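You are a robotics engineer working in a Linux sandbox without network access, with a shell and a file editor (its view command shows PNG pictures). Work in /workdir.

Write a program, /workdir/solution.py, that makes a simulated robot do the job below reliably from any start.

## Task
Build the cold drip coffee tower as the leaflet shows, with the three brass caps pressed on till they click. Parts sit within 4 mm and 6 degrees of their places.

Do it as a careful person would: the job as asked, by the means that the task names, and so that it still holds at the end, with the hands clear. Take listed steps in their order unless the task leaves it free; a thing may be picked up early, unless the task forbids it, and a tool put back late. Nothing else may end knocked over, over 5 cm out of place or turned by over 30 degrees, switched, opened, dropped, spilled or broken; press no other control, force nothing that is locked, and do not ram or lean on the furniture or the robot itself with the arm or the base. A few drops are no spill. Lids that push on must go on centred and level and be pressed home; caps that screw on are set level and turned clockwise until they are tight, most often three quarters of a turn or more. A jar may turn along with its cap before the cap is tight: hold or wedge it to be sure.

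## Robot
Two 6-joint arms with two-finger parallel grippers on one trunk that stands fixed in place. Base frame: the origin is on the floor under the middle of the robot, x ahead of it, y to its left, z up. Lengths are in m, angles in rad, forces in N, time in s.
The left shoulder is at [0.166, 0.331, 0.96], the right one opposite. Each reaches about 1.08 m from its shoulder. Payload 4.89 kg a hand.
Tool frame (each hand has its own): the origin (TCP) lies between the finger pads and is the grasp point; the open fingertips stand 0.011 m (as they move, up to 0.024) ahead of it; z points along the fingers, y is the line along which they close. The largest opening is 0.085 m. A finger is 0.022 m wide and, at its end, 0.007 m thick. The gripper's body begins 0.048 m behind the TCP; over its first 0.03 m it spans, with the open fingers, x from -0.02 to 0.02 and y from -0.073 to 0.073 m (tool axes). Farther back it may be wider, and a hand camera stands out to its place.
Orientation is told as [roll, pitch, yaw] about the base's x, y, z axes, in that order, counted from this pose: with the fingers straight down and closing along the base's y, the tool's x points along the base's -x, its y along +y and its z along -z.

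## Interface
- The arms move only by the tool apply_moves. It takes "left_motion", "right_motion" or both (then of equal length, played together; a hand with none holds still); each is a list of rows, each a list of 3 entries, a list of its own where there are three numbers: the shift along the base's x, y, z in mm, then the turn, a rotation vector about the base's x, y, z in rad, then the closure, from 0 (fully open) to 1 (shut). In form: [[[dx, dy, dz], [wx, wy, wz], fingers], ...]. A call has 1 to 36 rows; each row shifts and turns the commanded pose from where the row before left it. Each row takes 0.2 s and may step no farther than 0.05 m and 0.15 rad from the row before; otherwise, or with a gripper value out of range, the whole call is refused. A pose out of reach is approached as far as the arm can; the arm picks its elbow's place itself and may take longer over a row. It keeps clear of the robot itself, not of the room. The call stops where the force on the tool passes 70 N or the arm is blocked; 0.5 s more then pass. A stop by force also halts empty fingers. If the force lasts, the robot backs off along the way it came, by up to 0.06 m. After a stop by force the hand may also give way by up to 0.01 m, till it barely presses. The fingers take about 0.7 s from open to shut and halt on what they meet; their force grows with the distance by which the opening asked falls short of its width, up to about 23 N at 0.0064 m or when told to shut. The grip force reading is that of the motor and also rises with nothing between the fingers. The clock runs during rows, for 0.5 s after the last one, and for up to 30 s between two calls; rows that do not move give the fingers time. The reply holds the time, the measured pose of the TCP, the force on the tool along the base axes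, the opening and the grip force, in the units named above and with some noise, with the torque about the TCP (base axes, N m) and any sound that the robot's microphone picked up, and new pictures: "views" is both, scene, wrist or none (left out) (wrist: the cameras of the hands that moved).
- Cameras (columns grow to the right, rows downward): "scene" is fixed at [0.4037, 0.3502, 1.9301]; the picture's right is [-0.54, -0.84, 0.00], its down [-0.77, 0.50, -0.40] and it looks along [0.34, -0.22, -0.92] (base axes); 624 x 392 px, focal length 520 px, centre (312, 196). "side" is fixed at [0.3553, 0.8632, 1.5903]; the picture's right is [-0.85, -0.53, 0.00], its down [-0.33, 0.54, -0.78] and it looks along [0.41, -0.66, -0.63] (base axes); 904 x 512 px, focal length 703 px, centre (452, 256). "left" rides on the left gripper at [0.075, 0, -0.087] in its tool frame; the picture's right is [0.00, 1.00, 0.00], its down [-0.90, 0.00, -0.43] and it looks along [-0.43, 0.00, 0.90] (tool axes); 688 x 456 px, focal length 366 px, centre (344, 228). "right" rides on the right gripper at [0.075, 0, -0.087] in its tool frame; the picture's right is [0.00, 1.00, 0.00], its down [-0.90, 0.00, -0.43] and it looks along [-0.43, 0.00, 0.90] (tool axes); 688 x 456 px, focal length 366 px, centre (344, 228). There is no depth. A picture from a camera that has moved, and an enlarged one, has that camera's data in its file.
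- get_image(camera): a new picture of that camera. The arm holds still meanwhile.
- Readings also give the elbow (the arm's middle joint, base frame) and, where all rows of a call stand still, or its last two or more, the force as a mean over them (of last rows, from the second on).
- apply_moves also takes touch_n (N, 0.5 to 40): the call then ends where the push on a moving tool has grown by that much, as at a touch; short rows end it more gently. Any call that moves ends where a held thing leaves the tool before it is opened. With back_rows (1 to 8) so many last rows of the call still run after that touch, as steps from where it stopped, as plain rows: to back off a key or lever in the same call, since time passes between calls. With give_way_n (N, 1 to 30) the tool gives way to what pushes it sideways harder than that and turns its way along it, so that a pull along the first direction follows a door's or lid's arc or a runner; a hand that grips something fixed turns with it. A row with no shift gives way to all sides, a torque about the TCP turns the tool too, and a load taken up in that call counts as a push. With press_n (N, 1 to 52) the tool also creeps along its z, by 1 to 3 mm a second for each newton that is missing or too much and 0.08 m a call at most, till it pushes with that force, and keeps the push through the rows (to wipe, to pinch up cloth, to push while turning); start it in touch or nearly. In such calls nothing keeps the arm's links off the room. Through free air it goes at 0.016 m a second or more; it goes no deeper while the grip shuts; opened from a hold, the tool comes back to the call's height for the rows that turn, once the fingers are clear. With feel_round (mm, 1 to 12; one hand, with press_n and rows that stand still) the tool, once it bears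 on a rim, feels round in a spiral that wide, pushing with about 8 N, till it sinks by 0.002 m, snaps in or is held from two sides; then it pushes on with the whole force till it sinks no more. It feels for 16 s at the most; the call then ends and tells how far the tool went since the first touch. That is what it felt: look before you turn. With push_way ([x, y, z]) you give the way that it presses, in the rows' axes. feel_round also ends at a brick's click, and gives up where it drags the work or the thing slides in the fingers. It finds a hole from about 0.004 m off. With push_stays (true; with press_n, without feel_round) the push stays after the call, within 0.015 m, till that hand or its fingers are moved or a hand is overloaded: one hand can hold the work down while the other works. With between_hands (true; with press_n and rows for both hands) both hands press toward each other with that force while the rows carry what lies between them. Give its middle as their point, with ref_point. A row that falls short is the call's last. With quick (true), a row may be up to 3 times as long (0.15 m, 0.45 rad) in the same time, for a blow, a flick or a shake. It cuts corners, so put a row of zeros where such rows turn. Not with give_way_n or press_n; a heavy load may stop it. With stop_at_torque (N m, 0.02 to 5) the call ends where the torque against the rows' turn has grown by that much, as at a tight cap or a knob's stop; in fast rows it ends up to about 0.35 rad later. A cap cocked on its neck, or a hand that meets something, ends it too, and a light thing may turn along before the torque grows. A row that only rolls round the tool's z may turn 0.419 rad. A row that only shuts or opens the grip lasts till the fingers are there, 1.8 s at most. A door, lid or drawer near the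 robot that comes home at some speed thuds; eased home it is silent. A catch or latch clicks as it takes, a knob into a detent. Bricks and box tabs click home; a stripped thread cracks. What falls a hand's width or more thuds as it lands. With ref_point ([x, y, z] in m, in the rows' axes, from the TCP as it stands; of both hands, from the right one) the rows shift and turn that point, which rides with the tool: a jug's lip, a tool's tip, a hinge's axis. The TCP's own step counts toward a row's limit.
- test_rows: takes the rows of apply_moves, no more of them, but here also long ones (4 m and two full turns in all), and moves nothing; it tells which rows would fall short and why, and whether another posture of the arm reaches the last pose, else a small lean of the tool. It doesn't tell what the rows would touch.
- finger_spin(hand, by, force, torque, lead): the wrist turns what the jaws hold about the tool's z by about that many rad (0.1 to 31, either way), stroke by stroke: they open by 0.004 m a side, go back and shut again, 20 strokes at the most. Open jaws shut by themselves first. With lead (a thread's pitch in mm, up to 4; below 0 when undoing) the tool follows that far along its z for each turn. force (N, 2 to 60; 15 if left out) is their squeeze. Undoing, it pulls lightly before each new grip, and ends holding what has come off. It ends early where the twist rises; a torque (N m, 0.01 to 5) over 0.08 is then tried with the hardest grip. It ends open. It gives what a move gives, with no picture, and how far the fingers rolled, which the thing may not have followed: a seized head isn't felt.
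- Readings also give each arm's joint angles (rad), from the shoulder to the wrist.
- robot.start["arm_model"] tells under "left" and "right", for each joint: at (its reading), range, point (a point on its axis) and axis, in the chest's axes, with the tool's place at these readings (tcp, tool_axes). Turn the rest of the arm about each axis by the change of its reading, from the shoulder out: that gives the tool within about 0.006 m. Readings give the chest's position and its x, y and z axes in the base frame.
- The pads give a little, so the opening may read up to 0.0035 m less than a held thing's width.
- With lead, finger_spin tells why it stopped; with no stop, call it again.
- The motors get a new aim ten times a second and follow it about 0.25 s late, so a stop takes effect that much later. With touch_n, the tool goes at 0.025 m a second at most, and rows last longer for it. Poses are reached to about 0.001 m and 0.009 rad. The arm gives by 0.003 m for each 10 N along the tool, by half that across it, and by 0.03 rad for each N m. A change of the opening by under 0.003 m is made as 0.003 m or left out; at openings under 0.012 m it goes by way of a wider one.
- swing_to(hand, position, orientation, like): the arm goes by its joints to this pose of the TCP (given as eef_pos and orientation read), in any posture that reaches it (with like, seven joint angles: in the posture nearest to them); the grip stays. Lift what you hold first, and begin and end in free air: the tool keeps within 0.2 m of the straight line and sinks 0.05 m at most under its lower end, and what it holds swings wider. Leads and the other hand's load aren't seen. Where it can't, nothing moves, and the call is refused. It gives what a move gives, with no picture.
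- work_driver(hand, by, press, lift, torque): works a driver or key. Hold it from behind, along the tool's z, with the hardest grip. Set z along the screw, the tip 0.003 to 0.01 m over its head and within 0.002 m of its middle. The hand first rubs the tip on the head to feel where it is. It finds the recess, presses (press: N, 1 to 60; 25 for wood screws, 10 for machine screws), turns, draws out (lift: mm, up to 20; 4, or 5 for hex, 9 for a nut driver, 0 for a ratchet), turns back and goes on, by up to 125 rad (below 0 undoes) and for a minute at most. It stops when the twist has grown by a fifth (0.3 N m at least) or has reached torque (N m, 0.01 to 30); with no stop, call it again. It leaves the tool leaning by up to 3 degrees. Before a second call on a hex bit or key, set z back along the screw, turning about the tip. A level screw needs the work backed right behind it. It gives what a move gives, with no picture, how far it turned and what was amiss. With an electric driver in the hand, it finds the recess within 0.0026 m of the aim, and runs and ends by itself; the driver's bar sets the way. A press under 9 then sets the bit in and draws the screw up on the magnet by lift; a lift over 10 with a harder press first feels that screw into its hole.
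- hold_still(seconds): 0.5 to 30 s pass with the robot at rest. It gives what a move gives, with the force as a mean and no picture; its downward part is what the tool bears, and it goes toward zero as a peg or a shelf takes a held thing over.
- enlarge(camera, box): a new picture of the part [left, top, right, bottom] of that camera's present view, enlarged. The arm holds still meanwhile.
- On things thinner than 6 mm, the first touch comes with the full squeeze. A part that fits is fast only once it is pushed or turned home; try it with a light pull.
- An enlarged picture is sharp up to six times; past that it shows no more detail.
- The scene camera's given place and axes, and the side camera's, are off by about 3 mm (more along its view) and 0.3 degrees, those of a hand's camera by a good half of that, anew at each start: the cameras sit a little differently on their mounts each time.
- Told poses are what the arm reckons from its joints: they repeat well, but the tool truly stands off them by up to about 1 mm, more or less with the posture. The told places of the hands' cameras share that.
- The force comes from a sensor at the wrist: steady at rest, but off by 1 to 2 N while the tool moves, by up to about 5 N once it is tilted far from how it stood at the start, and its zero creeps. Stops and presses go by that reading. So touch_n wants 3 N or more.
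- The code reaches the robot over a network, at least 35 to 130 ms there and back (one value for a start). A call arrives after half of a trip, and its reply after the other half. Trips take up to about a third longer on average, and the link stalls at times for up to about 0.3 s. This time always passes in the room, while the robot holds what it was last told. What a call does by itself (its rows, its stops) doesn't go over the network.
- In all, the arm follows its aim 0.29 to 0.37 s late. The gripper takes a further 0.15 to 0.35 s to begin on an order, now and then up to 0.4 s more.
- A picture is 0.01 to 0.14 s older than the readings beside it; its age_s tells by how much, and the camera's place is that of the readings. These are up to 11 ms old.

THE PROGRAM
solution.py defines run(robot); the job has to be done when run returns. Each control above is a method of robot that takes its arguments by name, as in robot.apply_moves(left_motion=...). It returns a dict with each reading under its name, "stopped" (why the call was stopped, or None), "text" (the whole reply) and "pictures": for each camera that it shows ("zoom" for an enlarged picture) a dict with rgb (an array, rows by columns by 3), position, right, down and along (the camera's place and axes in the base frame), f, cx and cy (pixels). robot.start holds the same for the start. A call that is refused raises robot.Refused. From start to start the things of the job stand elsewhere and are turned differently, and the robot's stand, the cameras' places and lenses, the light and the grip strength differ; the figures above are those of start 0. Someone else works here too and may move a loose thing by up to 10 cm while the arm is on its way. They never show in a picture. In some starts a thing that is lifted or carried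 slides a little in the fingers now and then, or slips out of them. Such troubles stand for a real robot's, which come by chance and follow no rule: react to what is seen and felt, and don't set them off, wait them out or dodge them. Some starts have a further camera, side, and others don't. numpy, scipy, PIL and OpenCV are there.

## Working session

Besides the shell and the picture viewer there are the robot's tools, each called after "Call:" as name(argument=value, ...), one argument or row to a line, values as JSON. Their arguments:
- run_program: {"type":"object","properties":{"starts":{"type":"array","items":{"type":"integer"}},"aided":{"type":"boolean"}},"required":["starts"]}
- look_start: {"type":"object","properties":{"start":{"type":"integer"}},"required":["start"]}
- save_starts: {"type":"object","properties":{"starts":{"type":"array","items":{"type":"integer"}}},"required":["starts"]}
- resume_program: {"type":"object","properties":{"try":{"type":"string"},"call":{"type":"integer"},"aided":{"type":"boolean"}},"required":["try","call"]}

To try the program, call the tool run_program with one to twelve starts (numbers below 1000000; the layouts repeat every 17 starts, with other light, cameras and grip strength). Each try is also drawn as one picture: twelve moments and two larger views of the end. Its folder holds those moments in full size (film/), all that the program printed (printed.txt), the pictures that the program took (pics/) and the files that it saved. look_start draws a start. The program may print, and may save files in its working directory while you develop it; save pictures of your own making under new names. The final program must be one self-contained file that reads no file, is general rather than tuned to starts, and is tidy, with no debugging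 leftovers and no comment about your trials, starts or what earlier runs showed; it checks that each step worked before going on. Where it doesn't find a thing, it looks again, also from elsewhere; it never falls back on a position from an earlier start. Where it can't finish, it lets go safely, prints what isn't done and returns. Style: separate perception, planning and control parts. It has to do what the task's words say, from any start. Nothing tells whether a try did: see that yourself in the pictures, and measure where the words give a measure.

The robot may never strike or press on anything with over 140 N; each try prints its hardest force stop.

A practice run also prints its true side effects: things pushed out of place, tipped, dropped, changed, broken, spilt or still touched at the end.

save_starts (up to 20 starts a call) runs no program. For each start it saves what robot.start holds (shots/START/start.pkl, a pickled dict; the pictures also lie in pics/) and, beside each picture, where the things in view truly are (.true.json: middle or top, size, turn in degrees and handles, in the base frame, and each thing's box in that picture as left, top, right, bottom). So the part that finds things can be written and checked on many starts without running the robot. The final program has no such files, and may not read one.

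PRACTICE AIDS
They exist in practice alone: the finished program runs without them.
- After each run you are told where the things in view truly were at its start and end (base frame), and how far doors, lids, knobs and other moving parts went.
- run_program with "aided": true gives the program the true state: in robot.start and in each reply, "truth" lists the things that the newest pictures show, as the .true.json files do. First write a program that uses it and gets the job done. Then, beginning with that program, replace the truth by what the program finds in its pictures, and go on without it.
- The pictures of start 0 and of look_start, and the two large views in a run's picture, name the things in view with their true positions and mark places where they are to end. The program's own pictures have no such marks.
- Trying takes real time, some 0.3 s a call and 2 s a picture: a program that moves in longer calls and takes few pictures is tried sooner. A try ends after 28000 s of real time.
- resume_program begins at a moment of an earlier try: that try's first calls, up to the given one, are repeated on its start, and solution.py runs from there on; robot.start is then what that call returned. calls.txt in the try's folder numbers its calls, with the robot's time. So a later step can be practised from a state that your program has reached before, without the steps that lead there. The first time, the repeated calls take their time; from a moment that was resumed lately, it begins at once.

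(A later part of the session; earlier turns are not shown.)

```bash
cd /workdir && cat src/h_job.py
```

```text
def pointing_down(x, y, z, tilt=0.0):
    return frame((x, y, z)) @ turn(-Y * tilt) @ frame(rotation=FINGERS_DOWN)


WAITING = {"left": pointing_down(0.45, 0.6, 1.1), "right": pointing_down(0.45, -0.6, 1.1)}
OVERVIEWS = [{"left": pointing_down(0.7, 0.46, 1.08), "right": pointing_down(0.7, -0.42, 1.08)},
             {"left": pointing_down(0.72, 0.2, 1.08), "right": pointing_down(0.72, -0.16, 1.08)},
             {"left": pointing_down(0.85, 0.22, 1.08, 0.15), "right": pointing_down(0.87, -0.4, 1.06, 0.15)},
             {"left": pointing_down(0.6, 0.36, 1.02, 0.5), "right": pointing_down(0.62, -0.26, 1.0, 0.55)}]


class Pilot:
    """Leads the arms through free air, round all that is known."""

    def __init__(self, body, world):
        self.body, self.world = body, world

    def withdraw(self, hand):
        if apart(self.body.tool(hand), WAITING[hand]) > 20 * MM:
            self.travel(Arm(hand), Arm(hand).joints(WAITING[hand][None])[0], self.body.opening(hand))

    def reach(self, arm, tool, opening, load=None):
        """Brings a hand to a pose, with the other arm out of its way."""
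        self.withdraw(HANDS[arm.hand == HANDS[0]])
        self.travel(arm, arm.joints(tool[None])[0], opening, load)

    def travel(self, arm, joints, opening, load=None):
        present = self.body.arm(arm.hand)
        if present != arm:
            self.travel(present, present.threshold, self.body.opening(arm.hand))
            self.body.swing(arm)
        if load:
            skin = carry(inverse(load.hold), load.thing.shape.skin)
            router = Router(arm, self.world.without(load.thing), opening, skin)
        else:
            router = Router(arm, self.world.things, opening)
            self.body.set_fingers(arm.hand, opening)
        corners = router.route(self.body.joints(arm.hand), joints)
        if corners is None:
            raise Trouble(f"no free way for the {arm.hand} hand")
        self.body.travel(arm, corners, 0.5 if load else 1.0)

    def look_at(self, points, distances, arms=ARMS):
        """A view of the points from wherever they show best; None if they can't be seen."""
        for arm, joints in plan_looks(self.world.things, points, distances, arms)[:1]:
            self.reach(arm, arm.poses(joints[None])[0], FULL_OPENING)
            return self.body.look(arm.hand)[0]
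        return None


# ============================================================================
# The job
# ============================================================================

class Scout:
    """Keeps the world model true: finds the things, and checks that they are where they are thought to be."""

    def __init__(self, pilot):
        self.pilot, self.body, self.world = pilot, pilot.body, pilot.world

    def survey(self):
        """Calibrates the cameras and finds the whole kit."""
        body, shots = self.body, {hand: [] for hand in HANDS}
        for poses in [WAITING] + OVERVIEWS:
            body.go({hand: straight(body.tool(hand), poses[hand]) for hand in HANDS})
            if poses is WAITING:
                overview = body.overlook()
            for hand in HANDS:
                shots[hand].append(body.look(hand))
        views = []
        for hand in HANDS:
            body.mounts[hand] = calibrate_mount([view for view, _ in shots[hand][:3]])
            own = [view.taken_from(tool @ body.mounts[hand], view.blockers) for view, tool in shots[hand][1:]]
            body.greys[hand] = table_grey(own, TABLE_HEIGHT)
            for view in own:
                view.grey = body.greys[hand]
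            views += own
        overview.grey = body.greys["scene"] = table_grey([overview], TABLE_HEIGHT)
        self.search(views, [overview])

    def look_at_thing(self, thing):
        return self.pilot.look_at(all_points([thing]), np.array([0.15, 0.2, 0.28]) + thing.shape.radius)

    def search(self, views=(), far_views=()):
        """Looks into the views, then at doubtful sightings and at unseen places, till nothing is missing."""
        world, views, checked = self.world, list(views), []
        places = grid(np.arange(0.62, 1.11, 0.02), np.arange(-0.6, 0.62, 0.02), [TABLE_HEIGHT + 12 * MM])
        hopes = 0.02 + np.max([np.exp(-(norm(places[:, :2] - pose[:2, 3]) / 0.13) ** 2)
                               for poses in world.lost.values() for pose in poses] + [0 * places[:, 0]], 0)
        for _ in range(30):
            finder = Finder(world, views, list(far_views), checked)
            doubtful = [sighting.thing for kind in world.missing() if views for sighting in finder.find(kind)]
            if not world.missing():
                world.lost.clear()
                return
            unchecked = [thing for thing in doubtful if not finder.was_checked(thing)]
            if unchecked:
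                checked.append(unchecked[0].middle)
                view = self.look_at_thing(unchecked[0])
            else:
                hopes[distance_to(world.things, places + 10 * MM * Z, 20 * MM) < 12 * MM] = 0
                for view in views:
                    hopes[view.sees(places, world.things) & (norm(places - view.eye) < 0.55)] *= 0.01
                close = norm(places[:, None] - places) < 0.07
                aimed = close[np.argmax(close @ hopes)]
                aimed = aimed & (hopes > 0.1 * hopes[aimed].max())
                hopes[aimed] *= 0.4
                view = self.pilot.look_at(places[aimed], (0.26, 0.32))
            views += [view] * bool(view)
        raise Hopeless(f"not found: {', '.join(world.missing())}")

    def verify(self, thing, view=None, *other_poses):
        """Refines a thing's pose from the view or from a look of its own, and gives it up as lost if it isn't there."""
        for look in (lambda: view, lambda: self.look_at_thing(thing)):
            view = look()
            if view:
                fit = EdgeFitter([thing], [view], self.world.without(thing)).fit(resting(thing, 1.5))
                if fit.support > 0.3 and fit.seen > 12:
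                    thing.pose = fit.motion @ thing.pose
                    return
        if view and fit.seen > 12:
            self.world.lose(thing, *other_poses)
            raise Trouble(f"the {thing.kind} isn't in its place")


class Handler:
    """Picks things up and puts them down."""

    # Where a part that doesn't go in is tried next (mm): along the camera's view, which tells least, and across it.
    PROBES = [(0, 0), (0, 0), (3, 0), (-3, 0), (0, 3), (0, -3), (6, 0), (-6, 0), (4, 4), (-4, -4), (4, -4), (-4, 4)]

    def __init__(self, scout):
        self.scout, self.pilot, self.body, self.world = scout, scout.pilot, scout.body, scout.world
        self.load = None

    # --- Picking up

    def pick(self, thing, transfer):
        """Takes a thing up; False if it lies otherwise than the transfer was planned for."""
        access, hand, planned = transfer.pick, transfer.arm.hand, thing.pose
        start, others = shifted(access.tool, access.empty_way), self.world.without(thing)
        hidden = access.leeway and in_sight((start @ CAMERA_MOUNT)[:3, 3], all_points([thing]), others).mean() < 0.35
        view = self.scout.look_at_thing(thing) if hidden else None
        self.pilot.reach(transfer.arm, start, access.opening)
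        sighting = confirm(thing, [view or self.body.look(hand)[0]], others)
        if sighting.merit < 0.5 and sighting.support < 0.55:
            self.world.lose(thing)
            raise Trouble(f"the {thing.kind} isn't where it was")
        moved, thing.pose = norm(sighting.thing.middle - thing.middle), sighting.thing.pose
        if moved > (1.5 if access.leeway else 5) * MM or norm(turn_between(planned, thing.pose)) > 8 * DEG:
            return False
        tool = thing.pose @ inverse(planned) @ access.tool
        self.body.move(hand, shifted(tool, 0.8 * access.empty_way))
        try:
            self.body.feel_along(hand, tool, 18 if access.leeway else 7)
            self.grasp(thing, transfer, inverse(tool) @ thing.pose, sighting.support)
        except Trouble:
            self.let_go(hand, access.opening, shifted(tool, access.empty_way))
            self.world.lose(thing)
            raise
        lifted = shifted(thing.pose, access.loaded_way)
        self.body.move(hand, lifted @ self.load.hold, 0.35)
        self.inspect_load()
        if lifted[2, 3] - thing.position[2] > 3 * MM:
            self.body.move(hand, shifted(self.body.tool(hand), Z * (lifted[2, 3] - thing.position[2])), 0.35)
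        return True

    def grasp(self, thing, transfer, meant, support):
        """Shuts the fingers on a thing that is meant to have this pose in the tool's frame."""
        hand = transfer.arm.hand
        view, tool = self.body.look(hand)
        fit = EdgeFitter([thing], [view], self.world.without(thing)).fit(resting(thing, 1.2))
        if fit.seen > 12 and fit.support < 0.45 * support:
            raise Trouble(f"the {thing.kind} isn't between the fingers")
        self.body.set_fingers(hand, 0)
        if abs(self.body.opening(hand) - transfer.grip.width + 1 * MM) > 4 * MM:
            raise Trouble(f"the fingers didn't shut on the {thing.kind} as they should")
        # The pads square the thing up; only its offsets within their plane remain.
        seen, contact = inverse(tool) @ fit.motion @ thing.pose, Z * 10 * MM
        twist = np.r_[carry(seen @ inverse(meant), contact) - contact, turn_between(meant, seen)] * [1, 0, 1, 0, 1, 0]
        hold = inverse(twisted(meant, twist, contact))
        illusion = fit_illusion(thing.moved(fit.motion), view, self.world.without(thing))
        thing.pose = tool @ inverse(hold)
        self.load = Load(thing, transfer.arm, transfer.grip, hold, illusion.support, illusion.motion[:3, 3] @ tool[:3, :3])

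    def holds(self):
        return self.body.opening(self.load.arm.hand) > 4 * MM and not self.body.slipped

    def inspect_load(self):
        """Measures how the thing sits in the hand; gives the view and the tool's pose in the thing's frame."""
        load, thing = self.load, self.load.thing
        view, tool = self.body.look(load.arm.hand)
        if not self.holds():
            raise Trouble(f"the {thing.kind} slipped out of the hand")
        illusion = tool[:3, :3] @ load.illusion
        thing.pose = shifted(tool @ inverse(load.hold), illusion)
        fit, slid = fit_in_hand(thing, tool, view, self.world.without(thing), load.support)
        thing.pose = shifted(fit.motion @ thing.pose, -illusion)
        hold = inverse(thing.pose) @ tool
        if slid:
            if apart(hold, load.hold) > 2 * MM or norm(turn_between(hold, load.hold)) > 2 * DEG:
                load.grip = Grip(hold, load.grip.width)
            load.hold, load.support = hold, fit.support
        return view, hold

    # --- Putting down

    def let_go(self, hand, opening, clear):
        self.body.set_fingers(hand, opening)
        self.body.move(hand, clear, 0.4)

    def aligned(self, target, hold):
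        """The tool's pose, turned no more than needed, that brings the held thing to the target."""
        if self.load.thing.kind != "plate":
            off = inverse(target) @ self.body.tool(self.load.arm.hand) @ inverse(hold)
            target = target @ turn(Z * np.arctan2(off[1, 0] - off[0, 1], off[0, 0] + off[1, 1]))
        return target @ hold

    def lower(self, tool, depth, force=5):
        """Lowers the hand to the tool's pose till it touches; tells how far above that pose it stopped."""
        hand = self.load.arm.hand
        heights = [self.body.tool(hand)[2, 3] - tool[2, 3]]
        while heights[-1] > -7 * MM:
            delicate = heights[-1] < 7 * MM or heights[-1] > depth - 6 * MM
            heights.append(heights[-1] - (1.3 if delicate else 4) * MM)
        self.body.follow({hand: [shifted(tool, Z * height) for height in heights]}, touch_n=force)
        if not self.holds():
            raise Trouble(f"the {self.load.thing.kind} slipped out of the hand")
        return self.body.tool(hand)[2, 3] - tool[2, 3]

    def insert(self, aim, depth):
        """Lowers the held thing into its place, which `aim` finds in a view; gives the pose that it was aimed at."""
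        hand = self.load.arm.hand
        for along, across in np.array(self.PROBES) * MM:
            for _ in range(3):
                view, hold = self.inspect_load()
                target = aim(view)
                tool = self.aligned(target, hold)
                tool = shifted(tool, along * unit(np.cross(tool[:3, 1], Z)) + across * tool[:3, 1])
                way = shifted(tool, Z * (depth + 6 * MM))
                far = norm((way - self.body.tool(hand))[:2, 3]) > 7 * MM or norm(turn_between(way, self.body.tool(hand))) > 5 * DEG
                self.body.move(hand, shifted(way, Z * 6 * MM * far), 0.3)
                if not far:
                    break
            height = self.lower(tool, depth)
            if 2.5 * MM < height < depth - 6 * MM:
                height = self.lower(tool, depth, 10)
            if height < max(4 * MM, depth - 8 * MM):
                return tool @ inverse(hold)
            self.body.move(hand, shifted(self.body.tool(hand), Z * (depth + 10 * MM - height)), 0.3)
        raise Trouble(f"the {self.load.thing.kind} doesn't go in")

    def press_home(self):
        """Presses the held cap down, ever harder, till it is heard to click; tells whether it was."""
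        for force in (18, 26, 34, 40):
            if not self.body.clicked:
                self.body.press_down(self.load.arm.hand, force)
        return self.body.clicked

    def release(self, opening, way):
        """Opens the hand and draws it back; gives the pose in which the thing was let go."""
        load, self.load = self.load, None
        tool = self.body.tool(load.arm.hand)
        load.thing.pose = tool @ inverse(load.hold)
        self.let_go(load.arm.hand, opening, shifted(tool, way))
        return load.thing.pose

    def seat(self, target, depth, aim=None):
        """Takes the held thing into its place; gives the hand's access and the thing's pose there."""
        load, thing = self.load, self.load.thing
        access = plan_putting(load, target, depth, self.world.without(thing))
        if not access:
            raise Trouble(f"the {thing.kind} can't be put there as it is held")
        self.pilot.reach(load.arm, shifted(access.tool, access.loaded_way), load.grip.width, load)
        self.body.sounds.clear()
        try:
            return access, self.insert(aim or (lambda view: target), depth)
        except Trouble:
            if not self.holds():
                self.world.lose(thing, self.release(access.opening, access.empty_way), target)
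            raise

    def leave(self, access, pose):
        """Lets the seated thing go, and checks that it stays."""
        thing, hand = self.load.thing, self.load.arm.hand
        released = self.release(access.opening, access.empty_way)
        thing.pose = pose
        self.scout.verify(thing, self.body.look(hand)[0], released)

    def put(self, target, depth):
        self.leave(*self.seat(target, depth))

    def empty_hand(self):
        """Puts a thing that is still held aside, or gives one up as lost that has fallen."""
        load, thing, hand = self.load, self.load.thing, self.load.arm.hand
        others = self.world.without(thing)
        self.body.stand(hand, 4)
        if self.holds():
            tipped = (table_places(thing.kind, lean, others) for lean in (0, 90, 55))
            for pose, depth in itertools.chain(parking_places(thing.kind, others), *tipped):
                if plan_putting(load, pose, depth, others):
                    return self.put(pose, depth)
            self.set_down_anyhow()
        way = 0.04 * (Z - self.body.tool(hand)[:3, 2])
        self.release(min(load.grip.width + 10 * MM, FULL_OPENING), way)
        self.world.lose(thing)

    def set_down_anyhow(self):
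        """Lowers the held thing onto a free place till it or the hand touches."""
        load, hand = self.load, self.load.arm.hand
        for spot in free_spots(load.thing.kind, self.world.without(load.thing), 5):
            tool = frame(spot + 0.17 * Z, self.body.tool(hand)[:3, :3])
            if not np.isnan(load.arm.joints(np.array([tool, shifted(tool, -0.16 * Z)]))).any():
                self.pilot.reach(load.arm, tool, load.grip.width, load)
                self.body.follow({hand: straight(tool, shifted(tool, -0.16 * Z), 0.12)}, touch_n=5)
                return


class Job:
    """Follows the leaflet, and takes stock after whatever goes wrong."""

    MOST_ATTEMPTS = 12

    def __init__(self, robot):
        self.body, self.world = Body(robot), World()
        self.pilot = Pilot(self.body, self.world)
        self.scout = Scout(self.pilot)
        self.handler = Handler(self.scout)
        self.built, self.steps, self.clicked = {}, leaflet_steps(Thing("base", np.eye(4))), set()

    def aim(self, step, view):
        """The step's target as a view of the hand shows it."""
        whole, bearers = fit_bearers(step, self.built, view, self.world.things)
        if whole.seen > 40 and whole.support < 0.15:
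            raise Trouble("the tower isn't where it was")
        return step.target(bearers)

    def check_storey(self, arms=ARMS):
        """Looks at the parts that have been built in since the last plate."""
        parts = list(itertools.takewhile(lambda part: part.kind not in ("plate", "base"), reversed(self.built.values())))
        tops = np.vstack([carry(part.pose, circle(5 * MM, part.shape.high[2], 4)) for part in parts])
        view = self.pilot.look_at(tops, (0.24, 0.3), arms)
        for part in parts:
            self.scout.verify(part, view)

    def fit_part(self, step):
        """Brings a part one transfer nearer to its place in the tower."""
        target, depth = step.target(self.built), step.depth * MM
        thing = min(self.world.all(step.kind, placed=False),
                    key=lambda each: (apart(each.pose, target) > 40 * MM, each.middle[0]))
        if step in self.clicked and apart(thing.pose, target) < 10 * MM:
            thing.placed, self.built[step.name] = True, thing
            return
        plan = plan_transfers(thing, self.world.without(thing), target, depth)
        transfer = plan[0] if plan else plan_righting(thing, self.world.without(thing))
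        if not transfer:
            raise Trouble(f"no way to get at the {step.kind}")
        if len(plan) == 1 and step.kind == "plate":
            self.check_storey([transfer.arm])
        if not self.handler.pick(thing, transfer):
            return
        if len(plan) != 1:
            self.handler.put(transfer.target, transfer.depth)
            return
        access, pose = self.handler.seat(target, depth, partial(self.aim, step))
        if step.kind == "cap" and self.handler.press_home():
            self.clicked.add(step)
        thing.placed, self.built[step.name] = True, thing
        self.handler.leave(access, pose)

    def clear_the_way(self):
        """Parks the parts that would be hard to get at once the tower has grown."""
        built, loose = dict(self.built), [thing for thing in self.world.things if not thing.placed]
        for step in self.steps_left():
            target = step.target(built)
            thing = min((each for each in loose if each.kind == step.kind), key=lambda each: each.middle[0])
            loose.remove(thing)
            later = loose + list(built.values())
            if norm((thing.middle - built["base"].middle)[:2]) < 0.3 and step.kind != "plate":
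                cost = pick_cost(thing, later)
                if cost > GOOD_TRANSFER - 1 and pick_cost(thing, self.world.without(thing)) < cost - 1:
                    for _ in range(3):
                        plan = plan_transfers(thing, self.world.without(thing), target, step.depth * MM, later)
                        if plan and self.handler.pick(thing, plan[0]):
                            self.handler.put(plan[0].target, plan[0].depth)
                            break
            built[step.name] = Thing(step.kind, target)

    def steps_left(self):
        return [step for step in self.steps if step.name not in self.built]

    def take_stock(self):
        """Empties the hand, finds what is missing, and strikes what has left the tower off the list."""
        if self.handler.load:
            self.handler.empty_hand()
            for base in self.world.all("base"):
                self.scout.verify(base)
        if not self.world.things:
            self.scout.survey()
        elif self.world.missing():
            self.scout.search(far_views=[self.body.overlook()])
        base, former = self.world.all("base")[0], self.built.get("base")
        self.built = {name: part for name, part in self.built.items() if part in self.world.things}
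        if base is not former:
            for part in self.built.values():
                part.pose = base.pose @ inverse(former.pose) @ part.pose
            base.placed, self.built, self.steps = True, {"base": base, **self.built}, leaflet_steps(base)

    def build(self):
        attempts = Counter()
        while attempts[len(self.built)] < self.MOST_ATTEMPTS:
            attempts[len(self.built)] += 1
            try:
                self.take_stock()
                if not self.steps_left():
                    return self.check_storey()
                if self.steps_left()[0] is self.steps[2]:
                    self.clear_the_way()
                self.fit_part(self.steps_left()[0])
            except Trouble as trouble:
                print(f"Setback: {trouble}")
        raise Hopeless("too many setbacks")

    def finish(self):
        """Puts down what is still held, and takes the hands clear."""
        for action in [self.handler.empty_hand] * bool(self.handler.load) + [partial(self.pilot.withdraw, hand) for hand in HANDS]:
            try:
                action()
            except Trouble as trouble:
                print(f"Setback: {trouble}")


def run(robot):
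    job = Job(robot)
    try:
        job.build()
    except Hopeless as reason:
        print(f"Giving up: {reason}.  Not done: {', '.join(step.name for step in job.steps_left()) or 'the check'}.")
    job.finish()
```

```bash
cd /workdir && cat src/g_control.py dev/dbg.py dev/build.py dev/ed.py dev/rp.py
```

```text
# ============================================================================
# Control
# ============================================================================

class Trouble(Exception):
    """Something didn't go as planned; the job takes stock and tries again."""


class Hopeless(Exception):
    """The job can't be finished."""


MOST_ROWS, ROW_SHIFT, ROW_TURN = 36, 0.044, 0.13


def eased(length):
    """Shares of a way that would take `length` rows at full speed, with a gentle start and end."""
    for count in itertools.count(1):
        speeds = np.minimum(np.minimum(np.arange(count), np.arange(count)[::-1]) / 2.5 + 0.2, 1)
        if speeds.sum() >= length:
            return np.cumsum(speeds) / speeds.sum()


def straight(start, end, pace=1.0):
    length = max(apart(start, end) / ROW_SHIFT, norm(turn_between(start, end)) / ROW_TURN)
    return [blend(start, end, share) for share in eased(length / pace)]


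def swept(arm, start, end, pace):
    """The tool's poses, row by row, while the joints go evenly from start to end."""
    joints = np.linspace(start, end, 60)
    poses = arm.poses(joints)
    turns = Rotation.from_matrix(poses[1:, :3, :3] @ poses[:-1, :3, :3].transpose(0, 2, 1)).magnitude()
    rows = np.max([norm(np.diff(poses[:, :3, 3], axis=0)) / ROW_SHIFT, turns / ROW_TURN,
                   np.abs(np.diff(joints, axis=0)).max(1) / 0.2], 0)
    marks = np.r_[0, np.cumsum(rows + 1e-9)]
    shares = np.interp(eased(marks[-1] / pace) * marks[-1], marks, np.linspace(0, 1, len(marks)))
    return list(arm.poses(start + shares[:, None] * (end - start)))


class Body:
    """The robot: its readings, its moves and its pictures."""

    def __init__(self, robot):
        self.robot, self.reading = robot, robot.start
        self.closures = {hand: 1 - min(self.opening(hand) / FULL_OPENING, 1) for hand in HANDS}
        self.mounts, self.greys = dict.fromkeys(HANDS, CAMERA_MOUNT), {}
        self.slipped, self.sounds = False, []

    def tool(self, hand):
        rotation = Rotation.from_euler("xyz", self.reading[f"{hand}_orientation"]).as_matrix()
        return frame(self.reading[f"{hand}_eef_pos"], rotation @ FINGERS_DOWN)

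    def joints(self, hand):
        return np.delete(self.reading[f"{hand}_joint angles"], 2)

    def arm(self, hand):
        return Arm(hand, bool(self.joints(hand)[4] < 0))

    def opening(self, hand):
        return self.reading[f"{hand}_grip_width"]

    @property
    def clicked(self):
        return bool({"click", "snap"} & set(self.sounds))

    def call(self, control, **arguments):
        try:
            reply = getattr(self.robot, control)(**arguments)
        except self.robot.Refused as refusal:
            raise Trouble(f"the robot refused a move ({refusal})") from None
        self.reading = {**self.reading, **reply}
        self.sounds += reply.get("heard", "").replace(",", " ").split()
        self.slipped |= "left the tool" in (reply["stopped"] or "")
        return reply

    def follow(self, paths, **options):
        """Leads each hand through its poses, one a row; tells why the move was stopped, if it was."""
        count = max(map(len, paths.values()))
        for rows in np.array_split(np.arange(count), -(-count // MOST_ROWS)):
            motions = {}
            for hand, path in paths.items():
                poses = [self.tool(hand)] + [path[min(row, len(path) - 1)] for row in rows]
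                motions[f"{hand}_motion"] = [
                    [((after - before)[:3, 3] / MM).tolist(), turn_between(before, after).tolist(), self.closures[hand]]
                    for before, after in zip(poses, poses[1:])]
            stopped = self.call("apply_moves", **motions, **options)["stopped"]
            if stopped:
                return stopped
        return None

    def go(self, paths, **options):
        """Like follow, for moves that must arrive."""
        stopped = self.follow(paths, **options)
        for hand, path in paths.items():
            if stopped or apart(self.tool(hand), path[-1]) > 6 * MM:
                raise Trouble(f"the {hand} hand didn't arrive ({stopped})")

    def move(self, hand, pose, pace=0.5):
        self.go({hand: straight(self.tool(hand), pose, pace)})

    def feel_along(self, hand, pose, force):
        """Goes slowly straight to a pose, and gives up at a touch."""
        start = self.tool(hand)
        count = int(apart(start, pose) / (4.5 * MM)) + 2
        self.go({hand: [blend(start, pose, share) for share in np.linspace(0, 1, count)[1:]]}, touch_n=force)

    def press_down(self, hand, force):
        """Presses straight down with this force, and eases off again."""
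        path = [shifted(self.tool(hand), -Z * depth) for depth in np.linspace(0, 5 + 0.8 * force, 30)[1:] * MM]
        if not self.follow({hand: path}, touch_n=force):
            self.follow({hand: [shifted(self.tool(hand), (self.tool(hand) - path[-1])[:3, 3])]})

    def travel(self, arm, corners, pace):
        path = []
        for start, end in zip(corners, corners[1:]):
            leg = swept(arm, start, end, pace)
            if path and len(path + leg) > MOST_ROWS:
                self.go({arm.hand: path})
                path = []
            path += leg
        self.go({arm.hand: path})

    def swing(self, arm):
        """Swings an arm's wrist over, into the posture of this one."""
        pose = arm.poses(arm.threshold[None])[0]
        angles = Rotation.from_matrix(pose[:3, :3] @ FINGERS_DOWN).as_euler("xyz")
        self.call("swing_to", hand=arm.hand, position=pose[:3, 3].tolist(), orientation=angles.tolist(),
                  like=np.insert(arm.threshold, 2, 0).tolist())
        if self.arm(arm.hand) != arm:
            raise Trouble(f"the {arm.hand} wrist didn't swing over")

    def stand(self, hand, rows=1, **options):
        return self.call("apply_moves", **{f"{hand}_motion": [[[0, 0, 0], [0, 0, 0], self.closures[hand]]] * rows}, **options)

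    def set_fingers(self, hand, opening):
        closure = float(np.clip(1 - opening / FULL_OPENING, 0, 1))
        if abs(closure - self.closures[hand]) > 0.01:
            self.closures[hand] = closure
            self.stand(hand)
            self.slipped = False

    def seen_tool(self, hand, picture):
        """The tool's pose for a picture of its camera, whose axes are told more finely than the tool's own."""
        axes = np.c_[picture["right"], picture["down"], picture["along"]] @ CAMERA_MOUNT[:3, :3].T
        return frame(self.tool(hand)[:3, 3], Rotation.from_matrix(axes).as_matrix())

    def hand_balls(self, hand, tool):
        return placed_balls(tool[None], hand_balls(min(round(self.opening(hand), 3), FULL_OPENING)))[0]

    def look(self, hand):
        """A view from a hand's camera, and the tool's pose in it."""
        picture = self.stand(hand, views="wrist")["pictures"][hand]
        tool = self.seen_tool(hand, picture)
        return View(picture, tool @ self.mounts[hand], self.hand_balls(hand, tool)[:-3], self.greys.get(hand)), tool

    def overlook(self):
        """A view from the fixed camera."""
        picture = self.call("get_image", camera="scene")["pictures"]["scene"]
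        camera = frame(picture["position"], np.c_[picture["right"], picture["down"], picture["along"]])
        balls = [self.hand_balls(hand, self.tool(hand)) for hand in HANDS]
        balls += [self.arm(hand).balls(self.joints(hand)[None])[0] for hand in HANDS]
        return View(picture, camera, np.vstack(balls), self.greys.get("scene"))
# ---- development wrapper (never part of the final file)
import time, pickle, traceback, os, re
_L=open('log.txt','w'); _S=dict(n=0,truth=None,t=0,job=None,recs=[],t0=time.time(),c0=time.process_time())
np.set_printoptions(precision=1,suppress=True,linewidth=200)
def log(*a): print(*a,file=_L,flush=True)
_NAMES={'tower base':'base','tower plate':'plate','drip funnel':'funnel','coffee chamber':'chamber','filter sieve':'sieve','drip spreader':'spreader','water globe':'globe','globe stopper':'stopper'}
def _wrap(cls,name,before=None,after=None):
    f=getattr(cls,name) if cls else globals()[name]
    def g(*a,**k):
        if before: before(*a,**k)
        r=f(*a,**k)
        if after: after(r,*a,**k)
        return r
    setattr(cls,name,g) if cls else globals().__setitem__(name,g)
def _call(r,self,control,**k):
    _S['n']+=1; _S['t']=r.get('t',_S['t'])
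    for c,pic in r.get('pictures',{}).items(): _S['truth']=r.get('truth'); _S[c]=_S.get(c,0)+1; pic['name']='%s%d'%(c,_S[c])
    if control in('get_image','enlarge','test_rows'): return
    h='left' if 'left_motion' in k else 'right'
    extra={a:b for a,b in r.items() if not re.match('left|right|chest|t$|text|pictures|stopped|truth',a)}
    if r['stopped'] or extra or 'press_n' in k: log('    #%d t=%.0f'%(_S['n'],_S['t']),{a:b for a,b in k.items() if 'motion' not in a},'|',(r['stopped'] or '').split(';')[0].replace('the force on the tool changed by as much as was asked','touch'),extra,'F',r.get(h+'_force'),'z %.1f'%(r[h+'_eef_pos'][2]/MM))
_wrap(Body,'call',after=_call)
def _true(th):
    T=_S['truth']; T=T['things'] if isinstance(T,dict) else T or []
    c=[t for t in T if _NAMES.get(t['name'],t['name'])==th.kind]
    if not c: return ''
    t=min(c,key=lambda t:norm(np.array(t['centre'])-th.middle)); 
    return 'err %s tilt %s'%((th.middle-t['centre'])/MM,t['tilt'])
def _show(tag,r,parts,v,others,pivot):
    p=parts[-1]; q=p.moved(r.motion)
    log('     ',tag,v.picture.get('name'),p.kind,len(parts),'d',(carry(r.motion,pivot)-pivot)/MM,'w%.1f'%(norm(turn_between(np.eye(4),r.motion))/DEG),'sup %.2f n %d'%(r.support,r.seen),'lean %.1f'%(lean_of(q.pose)/DEG),_true(q))
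    _S['recs'].append(dict(tag=tag,name=v.picture.get('name'),camera=v.camera,blockers=v.blockers,grey=v.grey,parts=[(t.kind,t.pose) for t in parts],others=[(t.kind,t.pose) for t in others],motion=r.motion,truth=_S['truth']))
import sys
def _fit(r,self,freedom,*a,**k):
    who=sys._getframe(2).f_code.co_name
    if who in('grasp','verify','fit_bearers','fit_illusion'): _show(who,r,self.parts,self.views[0],self.others,freedom.pivot)
_wrap(EdgeFitter,'fit',after=_fit)
_wrap(None,'fit_in_hand',after=lambda r,th,tool,v,others,usual: _show('SLID' if r[1] else 'hand',r[0],[th],v,others,th.position))
def _conf(r,th,views,others,*a):
    if sys._getframe(2).f_code.co_name=='pick': _show('pre c%.2f'%r.colour,Fit(r.thing.pose@inverse(th.pose),r.support),[th],views[0],others,th.middle)
    elif _S['job'].built and r.merit>0.65: log('      sight',th.kind,r.thing.middle/MM,'lean %.0f yaw %.0f sup %.2f col %.2f ov %.2f'%(lean_of(r.thing.pose)/DEG,np.arctan2(*r.thing.pose[1::-1,2])/DEG,r.support,r.colour,r.overlap),_true(r.thing))
_wrap(None,'confirm',after=_conf)
def _tilt(g):
    z=g.hold[:3,2]; x=g.hold[:3,0]; return 'E' if abs(g.hold[2,1])>.9 else round(np.degrees(np.arctan2(-x[2],-z[2])))
def _desc(p): return '+'.join(f'{x.arm.hand[0]}{"F"*x.arm.flipped}{_tilt(x.grip)}/h{x.grip.hold[2,3]/MM:.0f}/{x.cost:.1f}' for x in p) or 'FAIL'
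_wrap(None,'plan_transfers',after=lambda r,th,*a,**k: log('  plan',th.kind,th.middle/MM,_desc(r)))
def _step(self,step):
    log('STEP',step.name,'#%d t=%.0f real=%.0f cpu=%.0f'%(_S['n'],_S['t'],time.time()-_S['t0'],time.process_time()-_S['c0']))
    pickle.dump(dict(things=[(t.kind,t.pose,t.placed) for t in self.world.things],built={k:self.world.things.index(v) for k,v in self.built.items() if v in self.world.things},mounts=self.body.mounts,greys=self.body.greys,closures=self.body.closures),open('state%03d.pkl'%_S['n'],'wb'))
    pickle.dump(_S['recs'],open('recs.pkl','wb'))
_wrap(Job,'fit_part',before=_step)
_wrap(Handler,'lower',after=lambda r,self,*a,**k: log('    lowered to %.1f'%(r/MM),'lateral',(self.body.tool(self.load.arm.hand)-a[0])[:2,3]/MM))
_wrap(Pilot,'look_at',after=lambda r,self,p,*a,**k: log('  look',p.mean(0)/MM,len(p),r and (r.picture['name'],r.eye/MM),self.world.missing()))
_wrap(Body,'set_fingers',after=lambda r,self,h,o: o==0 and log('    shut #%d'%_S['n'],self.opening(h)/MM,self.reading[h+'_grasp_force']))
_wrap(Trouble,'__init__',before=lambda self,*a: log('  !! #%d'%_S['n'],*a))
_wrap(Job,'__init__',after=lambda r,self,robot: _S.update(job=self))
RESUME=None
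def _resume(self):
    j=_S['job']; s=pickle.load(open(RESUME,'rb')); self.world.things[:]=[Thing(*t) for t in s['things']]
    j.built.update({k:self.world.things[i] for k,i in s['built'].items()}); self.body.mounts,self.body.greys,self.body.closures=s['mounts'],s['greys'],s['closures']
_run=run
def run(robot):
    if RESUME: Scout.survey=_resume
    try: _run(robot)
    except Exception: traceback.print_exc(limit=-4); traceback.print_exc(file=_L)
    log('END #%d t=%.0f real=%.0f cpu=%.0f'%(_S['n'],_S['t'],time.time()-_S['t0'],time.process_time()-_S['c0']))
    pickle.dump(_S['recs'],open('recs.pkl','wb'))
    print('built',len(_S['job'].built)-1,'t=%.0f'%_S['t'])
import glob,sys
src=''.join(open(f).read() for f in sorted(glob.glob('/workdir/src/*.py')))
open('/workdir/dev/sol.py','w').write(src)
extra=''.join('\n\n'+open(f).read() for f in sys.argv[1:])
open('/workdir/solution.py','w').write(src.rstrip('\n')+'\n'+extra) if (len(sys.argv)>1 or 'def run(' in src) else None
def sub(p,*pairs):
    p='/workdir/'+p; s=open(p).read()
    for a,b in pairs:
        if isinstance(a,tuple):
            i=s.index(a[0]); j=s.index(a[1],i) if a[1] else len(s); s=s[:i]+b+s[j:]
        else:
            assert a in s,(p,a[:70]); s=s.replace(a,b)
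    open(p,'w').write(s)
"""helpers to replay a run offline"""
from data import *; from viz import draw
import os
def picfile(run,name):
    import re; c,k=re.match(r'([a-z]+)(\d+)',name).groups()
    fs=sorted(glob.glob(f'/workdir/runs/{run}/pics/*_{c}.png'),key=lambda f:int(os.path.basename(f).split('_')[0])); fs=[f for f in fs if not os.path.basename(f).startswith('000_')]
    return fs[int(k)-1]
def state(run,n):
    s=pickle.load(open(f'/workdir/runs/{run}/state{n:03d}.pkl','rb')); w=World(); w.things=[Thing(*t) for t in s['things']]
    return w,{k:w.things[i] for k,i in s['built'].items()},s
def recs(run): return pickle.load(open(f'/workdir/runs/{run}/recs.pkl','rb'))
def view_of(run,r): return View(load(picfile(run,r['name'])),r['camera'],r['blockers'],r['grey'])
def things(l): return [Thing(*t) for t in l]
def show(run,names,out='/tmp/o.png',cols=3,scale=0.7):
    from mont import mont; mont([picfile(run,n) for n in names],out,cols,scale,1.3)
def run_survey(run):
    f=sorted(glob.glob(f'/workdir/runs/{run}/state*.pkl'))[0]; s=pickle.load(open(f,'rb')); V=[]
    for h in HANDS:
        for k in range(2,6):
            p=load(picfile(run,f'{h}{k}')); cam=told_camera(p); T=cam@inverse(CAMERA_MOUNT)
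            V.append(View(p,T@s['mounts'][h],placed_balls(T[None],hand_balls(0.0852))[0][:-3],s['greys'][h]))
    return V,things(s['things'])
```

```bash
cd /workdir && cat src/d_perception.py
```

```text
# ============================================================================
# Perception
# ============================================================================

# The limits of each colour in (brightness, red over green, green over blue), against the table's grey.
COLOURS = {
    "grey": [(-0.7, 0.25), (-0.06, 0.06), (-0.06, 0.06)],
    "white": [(0.17, 2), (-0.03, 0.09), (-0.05, 0.09)],
    "black": [(-4, -0.55), (-0.12, 0.08), (-0.15, 0.08)],
    "steel": [(-1.6, -0.1), (-0.1, 0.07), (-0.15, 0.07)],
    "glass": [(-0.8, 0.6), (-0.25, -0.045), (-0.1, 0.1)],
    "walnut": [(-1.7, 0.1), (0.16, 0.5), (0.0, 0.29)],
    "beech": [(-0.9, 0.5), (0.1, 0.25), (0.2, 0.44)],
    "brass": [(-1.6, 1), (0.02, 0.45), (0.4, 2)],
}
COLOUR_BLUR = (0.1, 0.03, 0.05)


def in_sight(eye, points, things):
    """Which points have nothing opaque between them and the eye."""
    marks, rays = np.r_[1:8, 8:60:2.5, 60:300:5] * MM, eye - points
    probes = points[:, None] + unit(rays)[:, None] * np.minimum(marks, norm(rays)[:, None])[..., None]
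    inside = distance_to(things, probes.reshape(-1, 3), 1 * MM, opaque=True) < -0.3 * MM
    return ~inside.reshape(-1, len(marks)).any(1)


class View:
    """A picture and the camera that took it."""

    def __init__(self, picture, camera, blockers=np.zeros((0, 4)), grey=None):
        self.picture, self.rgb = picture, np.asarray(picture["rgb"])
        self.focal, self.centre = picture["f"], np.array([picture["cx"], picture["cy"]])
        self.size = np.array(self.rgb.shape[1::-1])
        self.camera, self.eye, self.blockers, self.grey = camera, camera[:3, 3], blockers, grey
        self.gradients, self.shares = {}, {}

    def taken_from(self, camera, blockers):
        """The same picture, with the camera and the robot thought to be elsewhere."""
        return View(self.picture, camera, blockers, self.grey)

    def tints(self):
        red, green, blue = cv2.split(np.log(cv2.GaussianBlur(self.rgb.astype(np.float32), (0, 0), 0.7) + 8))
        return np.dstack([(red + green + blue) / 3, red - green, green - blue])

    def share(self, colour):
        """For each pixel, how well it fits the colour, from 0 to 1."""
        if colour not in self.shares:
            tints, (low, high) = self.tints() - np.float32(self.grey), np.float32(COLOURS[colour]).T
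            depth = np.minimum(tints - low, high - tints) / np.float32(COLOUR_BLUR)
            self.shares[colour] = np.clip(0.5 + depth.min(2), 0, 1).astype(np.float16)
        return self.shares[colour]

    def at(self, image, points):
        columns, rows = self.project(points)[0].astype(int).T
        return image[rows, columns].astype(float)

    def uncovered(self, things, floor):
        """A mask of the pixels that show neither the robot nor a part of the things that rises over the floor's height."""
        mask = np.ones(self.rgb.shape[:2], np.uint8)
        for pixel, depth, radius in zip(*self.project(self.blockers[:, :3]), self.blockers[:, 3]):
            if depth > radius + 15 * MM:
                cv2.circle(mask, tuple(map(int, pixel)), int(self.focal * (1.15 * radius + 1.5 * MM) / depth), 0, -1)
        for thing in things:
            for solid in thing.shape.solids:
                corners = carry(thing.pose, solid.hull)
                pixels, depth = self.project(corners)
                if depth.min() > 20 * MM and corners[:, 2].max() > floor + 2 * MM:
                    hull = cv2.convexHull(pixels.astype(np.int32))
                    cv2.fillConvexPoly(mask, hull, 0)
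                    cv2.polylines(mask, [hull], True, 0, 4)
        return mask

    def project(self, points):
        """Pixels (from the picture's corner) and depths of points."""
        local = (points - self.eye) @ self.camera[:3, :3]
        depth = np.maximum(local[..., 2], 1e-3)
        return self.centre + self.focal * local[..., :2] / depth[..., None], depth

    def pixel_size(self, point):
        return self.project(point)[1] / self.focal

    def frames(self, pixels, border=3):
        return np.all((pixels > border) & (pixels < self.size - border), -1)

    def pixel_motion(self, points, motions):
        """How the pixels of points move with their motions (points by motions by 3)."""
        pixels, depth = self.project(points)
        local = motions @ self.camera[:3, :3]
        sideways = local[..., :2] - ((pixels - self.centre) / self.focal)[:, None] * local[..., 2:]
        return sideways * (self.focal / depth)[:, None, None]

    def behind_robot(self, points):
        rays, centres = points - self.eye, self.blockers[:, :3] - self.eye
        along = unit(rays) @ centres.T
        hit = np.sum(centres ** 2, 1) - along ** 2 < (self.blockers[:, 3] + 1.5 * MM) ** 2
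        return np.any(hit & (along > 0) & (along < norm(rays)[:, None]), 1)

    def sees(self, points, things):
        """Which points lie in the picture with nothing opaque before them."""
        seen = self.frames(self.project(points)[0]) & ~self.behind_robot(points)
        seen[seen] = in_sight(self.eye, points[seen], things)
        return seen

    def contrast(self, pixels, normals, detail):
        """Squared contrast across and along edges through the pixels, at a scale of `detail` pixels."""
        shrink = 2 ** max(int(np.log2(max(detail, 1))), 0)
        if shrink not in self.gradients:
            image = cv2.resize(self.rgb.astype(np.float32), None, fx=1 / shrink, fy=1 / shrink,
                               interpolation=cv2.INTER_AREA)
            image = np.log(cv2.GaussianBlur(image, (0, 0), 0.8) + 30)
            grey = image.mean(2, keepdims=True)
            image = np.concatenate([grey, 1.2 * cv2.GaussianBlur(image - grey, (0, 0), 0.6)], 2)
            dx, dy = (cv2.Scharr(image, -1, *order, scale=1 / 32) for order in ((1, 0), (0, 1)))
            self.gradients[shrink] = np.dstack([(dx * dx).sum(2), (dx * dy).sum(2), (dy * dy).sum(2)])
        where = (pixels / shrink - 0.5).astype(np.float32)
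        xx, xy, yy = np.moveaxis(cv2.remap(self.gradients[shrink], where, None, cv2.INTER_LINEAR), -1, 0)
        nx, ny = normals[:, :1], normals[:, 1:]
        across = xx * nx * nx + 2 * xy * nx * ny + yy * ny * ny
        return across, xx + yy - across


FAINT_EDGE = 0.022


@dataclass
class Freedom:
    """How a pose may be wrong: twists of one standard deviation about a pivot."""
    twists: np.ndarray
    pivot: np.ndarray

    @classmethod
    def about(cls, pose, shifts, turns=(0, 0, 0)):
        """Shifts (mm) along and turns (degrees) about the axes of a pose."""
        axes, none = pose[:3, :3].T, np.zeros((3, 3))
        twists = np.block([[axes * np.c_[shifts] * MM, none], [none, axes * np.c_[turns] * DEG]])
        return cls(twists[norm(twists) > 0], pose[:3, 3].copy())

    @classmethod
    def level(cls, pivot, across, up, swing=0.0, lean=0.0):
        """Shifts across and up (mm), a swing about the upright and a lean (degrees)."""
        sizes = np.r_[across * MM, across * MM, up * MM, lean * DEG, lean * DEG, swing * DEG]
        twists = np.diag(sizes)[[0, 1, 5, 2, 3, 4]]
        return cls(twists[norm(twists) > 0], np.array(pivot))

    def motions(self, points):
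        return self.twists[:, :3] + np.cross(self.twists[:, 3:], (points - self.pivot)[:, None])

    def apply(self, pose, amounts):
        return twisted(pose, amounts @ self.twists, self.pivot)


@dataclass
class Fit:
    """A motion that brings some things onto their picture, and the share of their edges that bear it out."""
    motion: np.ndarray
    support: float = 0.0
    seen: float = 0.0


class EdgeFitter:
    """Finds the common motion that lays some things' edges on the edges in some views.

    Without being moved, the things may seem wider by about `swell`, and higher by about `rise`.
    """

    def __init__(self, parts, views, others=(), swell=0.3 * MM, rise=0.4 * MM):
        self.parts, self.views, self.others, self.swell, self.rise = parts, views, list(others), swell, rise

    def edges(self, motion):
        """For each view, the edge points that it sees after the motion, with their directions and weights."""
        moved, result = [part.moved(motion) for part in self.parts], []
        for view in self.views:
            outlines = []
            for part, there in zip(self.parts, moved):
                points, tangents, outward, weights = part.shape.outline(carry(inverse(there.pose), view.eye))
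                directions = np.stack([tangents, outward], 1) @ there.pose[:3, :3].T
                outlines.append((carry(part.pose, points), directions, weights))
            points, directions, weights = (np.concatenate(column) for column in zip(*outlines))
            seen = view.sees(carry(motion, points), self.others + moved)
            if seen.sum() >= 8:
                result.append((view, points[seen], directions[seen], weights[seen]))
        return result

    @staticmethod
    def in_picture(view, points, directions):
        along = unit(view.pixel_motion(points, directions[:, :1])[:, 0])
        return *view.project(points), along[:, ::-1] * [1, -1]

    def search(self, start, freedom, amounts, detail):
        """The row of amounts at which the edges lie best."""
        scores, total = np.zeros(len(amounts)), 1e-9
        for view, points, directions, weights in self.edges(start):
            points = carry(start, points)
            pixels, depth, normals = self.in_picture(view, points, directions)
            moved = pixels[:, None] + amounts @ view.pixel_motion(points, freedom.motions(points))
            across, along = view.contrast(moved, normals, detail * view.focal / np.median(depth))
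            scores += weights @ (np.maximum(across - 3 * along, 0) / (across + along + (2 * FAINT_EDGE) ** 2))
            total += weights.sum()
        return amounts[np.argmax(scores / total - 0.004 * np.sum(amounts ** 2, 1))]

    def measure(self, view, points, directions, reach):
        """The offsets (m) from model edges to the picture's nearest edges, and how clear those are."""
        pixels, depth, normals = self.in_picture(view, points, directions)
        scale = view.focal / np.median(depth)
        detail = max(reach * scale / 4, 1.0)
        spread = max(reach * scale, 2.0)
        offsets = np.linspace(-1.5, 1.5, 19) * spread
        across, along = view.contrast(pixels[:, None] + normals[:, None] * offsets[:, None], normals, detail)
        strength = np.sqrt(np.maximum(across, 0))
        clear = np.maximum(across - 2 * along, 0) / (across + along + FAINT_EDGE ** 2)
        peak = (strength[:, 1:-1] >= strength[:, :-2]) & (strength[:, 1:-1] > strength[:, 2:])
        merit = peak * (clear * strength ** 0.25)[:, 1:-1] * np.exp(-(offsets[1:-1] / spread) ** 2)
        rows, best = np.arange(len(points)), merit.argmax(1) + 1
        before, top, after = (strength[rows, best + k] for k in (-1, 0, 1))
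        fine = np.clip(0.5 * (after - before) / np.maximum(2 * top - before - after, 1e-9), -1, 1)
        offset = (offsets[best] + fine * (offsets[1] - offsets[0])) * depth / view.focal
        return normals * (depth / view.focal)[:, None], offset, clear[rows, best] * peak.any(1), spread / scale

    def refine(self, start, freedom, amounts, reaches):
        fit, amounts = Fit(freedom.apply(start, amounts)), np.r_[amounts, 0, 0]
        for reach in reaches:
            edges = self.edges(fit.motion)
            for _ in range(3):
                matrix, pull, found, total = np.eye(len(amounts)), -amounts, 0.0, 0.0
                for view, points, directions, weights in edges:
                    points = carry(fit.motion, points)
                    seeming = np.stack([self.swell * directions[:, 1], self.rise * Z + 0 * points], 1)
                    normals, offset, clear, spread = self.measure(view, points + amounts[-2:] @ seeming, directions, reach)
                    motions = np.concatenate([freedom.motions(points), seeming], 1)
                    slopes = np.einsum("nkj,nj->nk", view.pixel_motion(points, motions), normals)
                    near = 1 / (1 + (2.5 * offset / spread) ** 2)
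                    noise = np.hypot(0.15 * MM, spread / 4) ** 2 * max(len(points) / 12, 1)
                    weighted = slopes.T * (weights * clear * near / noise)
                    matrix, pull = matrix + weighted @ slopes, pull + weighted @ offset
                    found += weights @ (np.minimum(clear / 0.4, 1) * (np.abs(offset) < 0.6 * spread))
                    total += weights.sum()
                amounts = amounts + np.linalg.solve(matrix, pull)
                fit = Fit(freedom.apply(start, amounts[:-2]), found / max(total, 1), total)
        return fit

    def fit(self, freedom, searched=2, step=1.0 * MM, start=np.eye(4)):
        """Searches along the first few twists in steps of this size, then refines all of them."""
        lever = np.r_[1, 1, 1, [0.7 * max(part.shape.radius for part in self.parts)] * 3]
        ranges = [steps(2.5, min(step / size, 2.5)) if k < searched else [0.0]
                  for k, size in enumerate(norm(freedom.twists * lever))]
        amounts = self.search(start, freedom, grid(*ranges), step)
        return self.refine(start, freedom, amounts, [1.5 * step, 0.9 * MM, 0.5 * MM])


class PadEdges:
    """The straight edges of the open finger pads, as the hand's camera sees them."""

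    LINES = [((11.5, 43.7, -25), (11.5, 43.7, 5)), ((11.5, 48.8, -25), (11.5, 48.8, 5)),
             ((-10.5, 42.6, -20), (-10.5, 42.6, 5)), ((-5.5, 42.6, 11), (6.5, 42.6, 11)),
             ((11.5, 44, 7.2), (11.5, 48.4, 7.2)), ((11.5, 44, -26.4), (11.5, 48.4, -26.4))]
    at, colour, trust = np.zeros(3), "glass", 1.0
    hull = corners = np.array([[-11, -50, -27], [11, 50, 11]]) * MM

    def edges(self, eye):
        for (start, end), side in itertools.product(self.LINES, (1, -1)):
            start, end = (np.array(point) * [1, side, 1] * MM for point in (start, end))
            for share in (0, 1 / 3, 2 / 3):
                yield line_edge(start + share * (end - start), start + (share + 1 / 3) * (end - start))


SHAPES["pads"] = Shape(PadEdges())


def calibrate_mount(views):
    """Where a hand's camera truly sits in the tool frame, from its views of the open fingers."""
    views = [View(view.picture, CAMERA_MOUNT) for view in views]
    freedom = Freedom.about(CAMERA_MOUNT, (2, 2, 2.5), (0.15, 0.15, 0.15))
    fit = EdgeFitter([Thing("pads", np.eye(4))], views, swell=0, rise=0).fit(freedom, searched=3, step=0.6 * MM)
    return inverse(fit.motion) @ CAMERA_MOUNT if fit.support > 0.4 else CAMERA_MOUNT
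```

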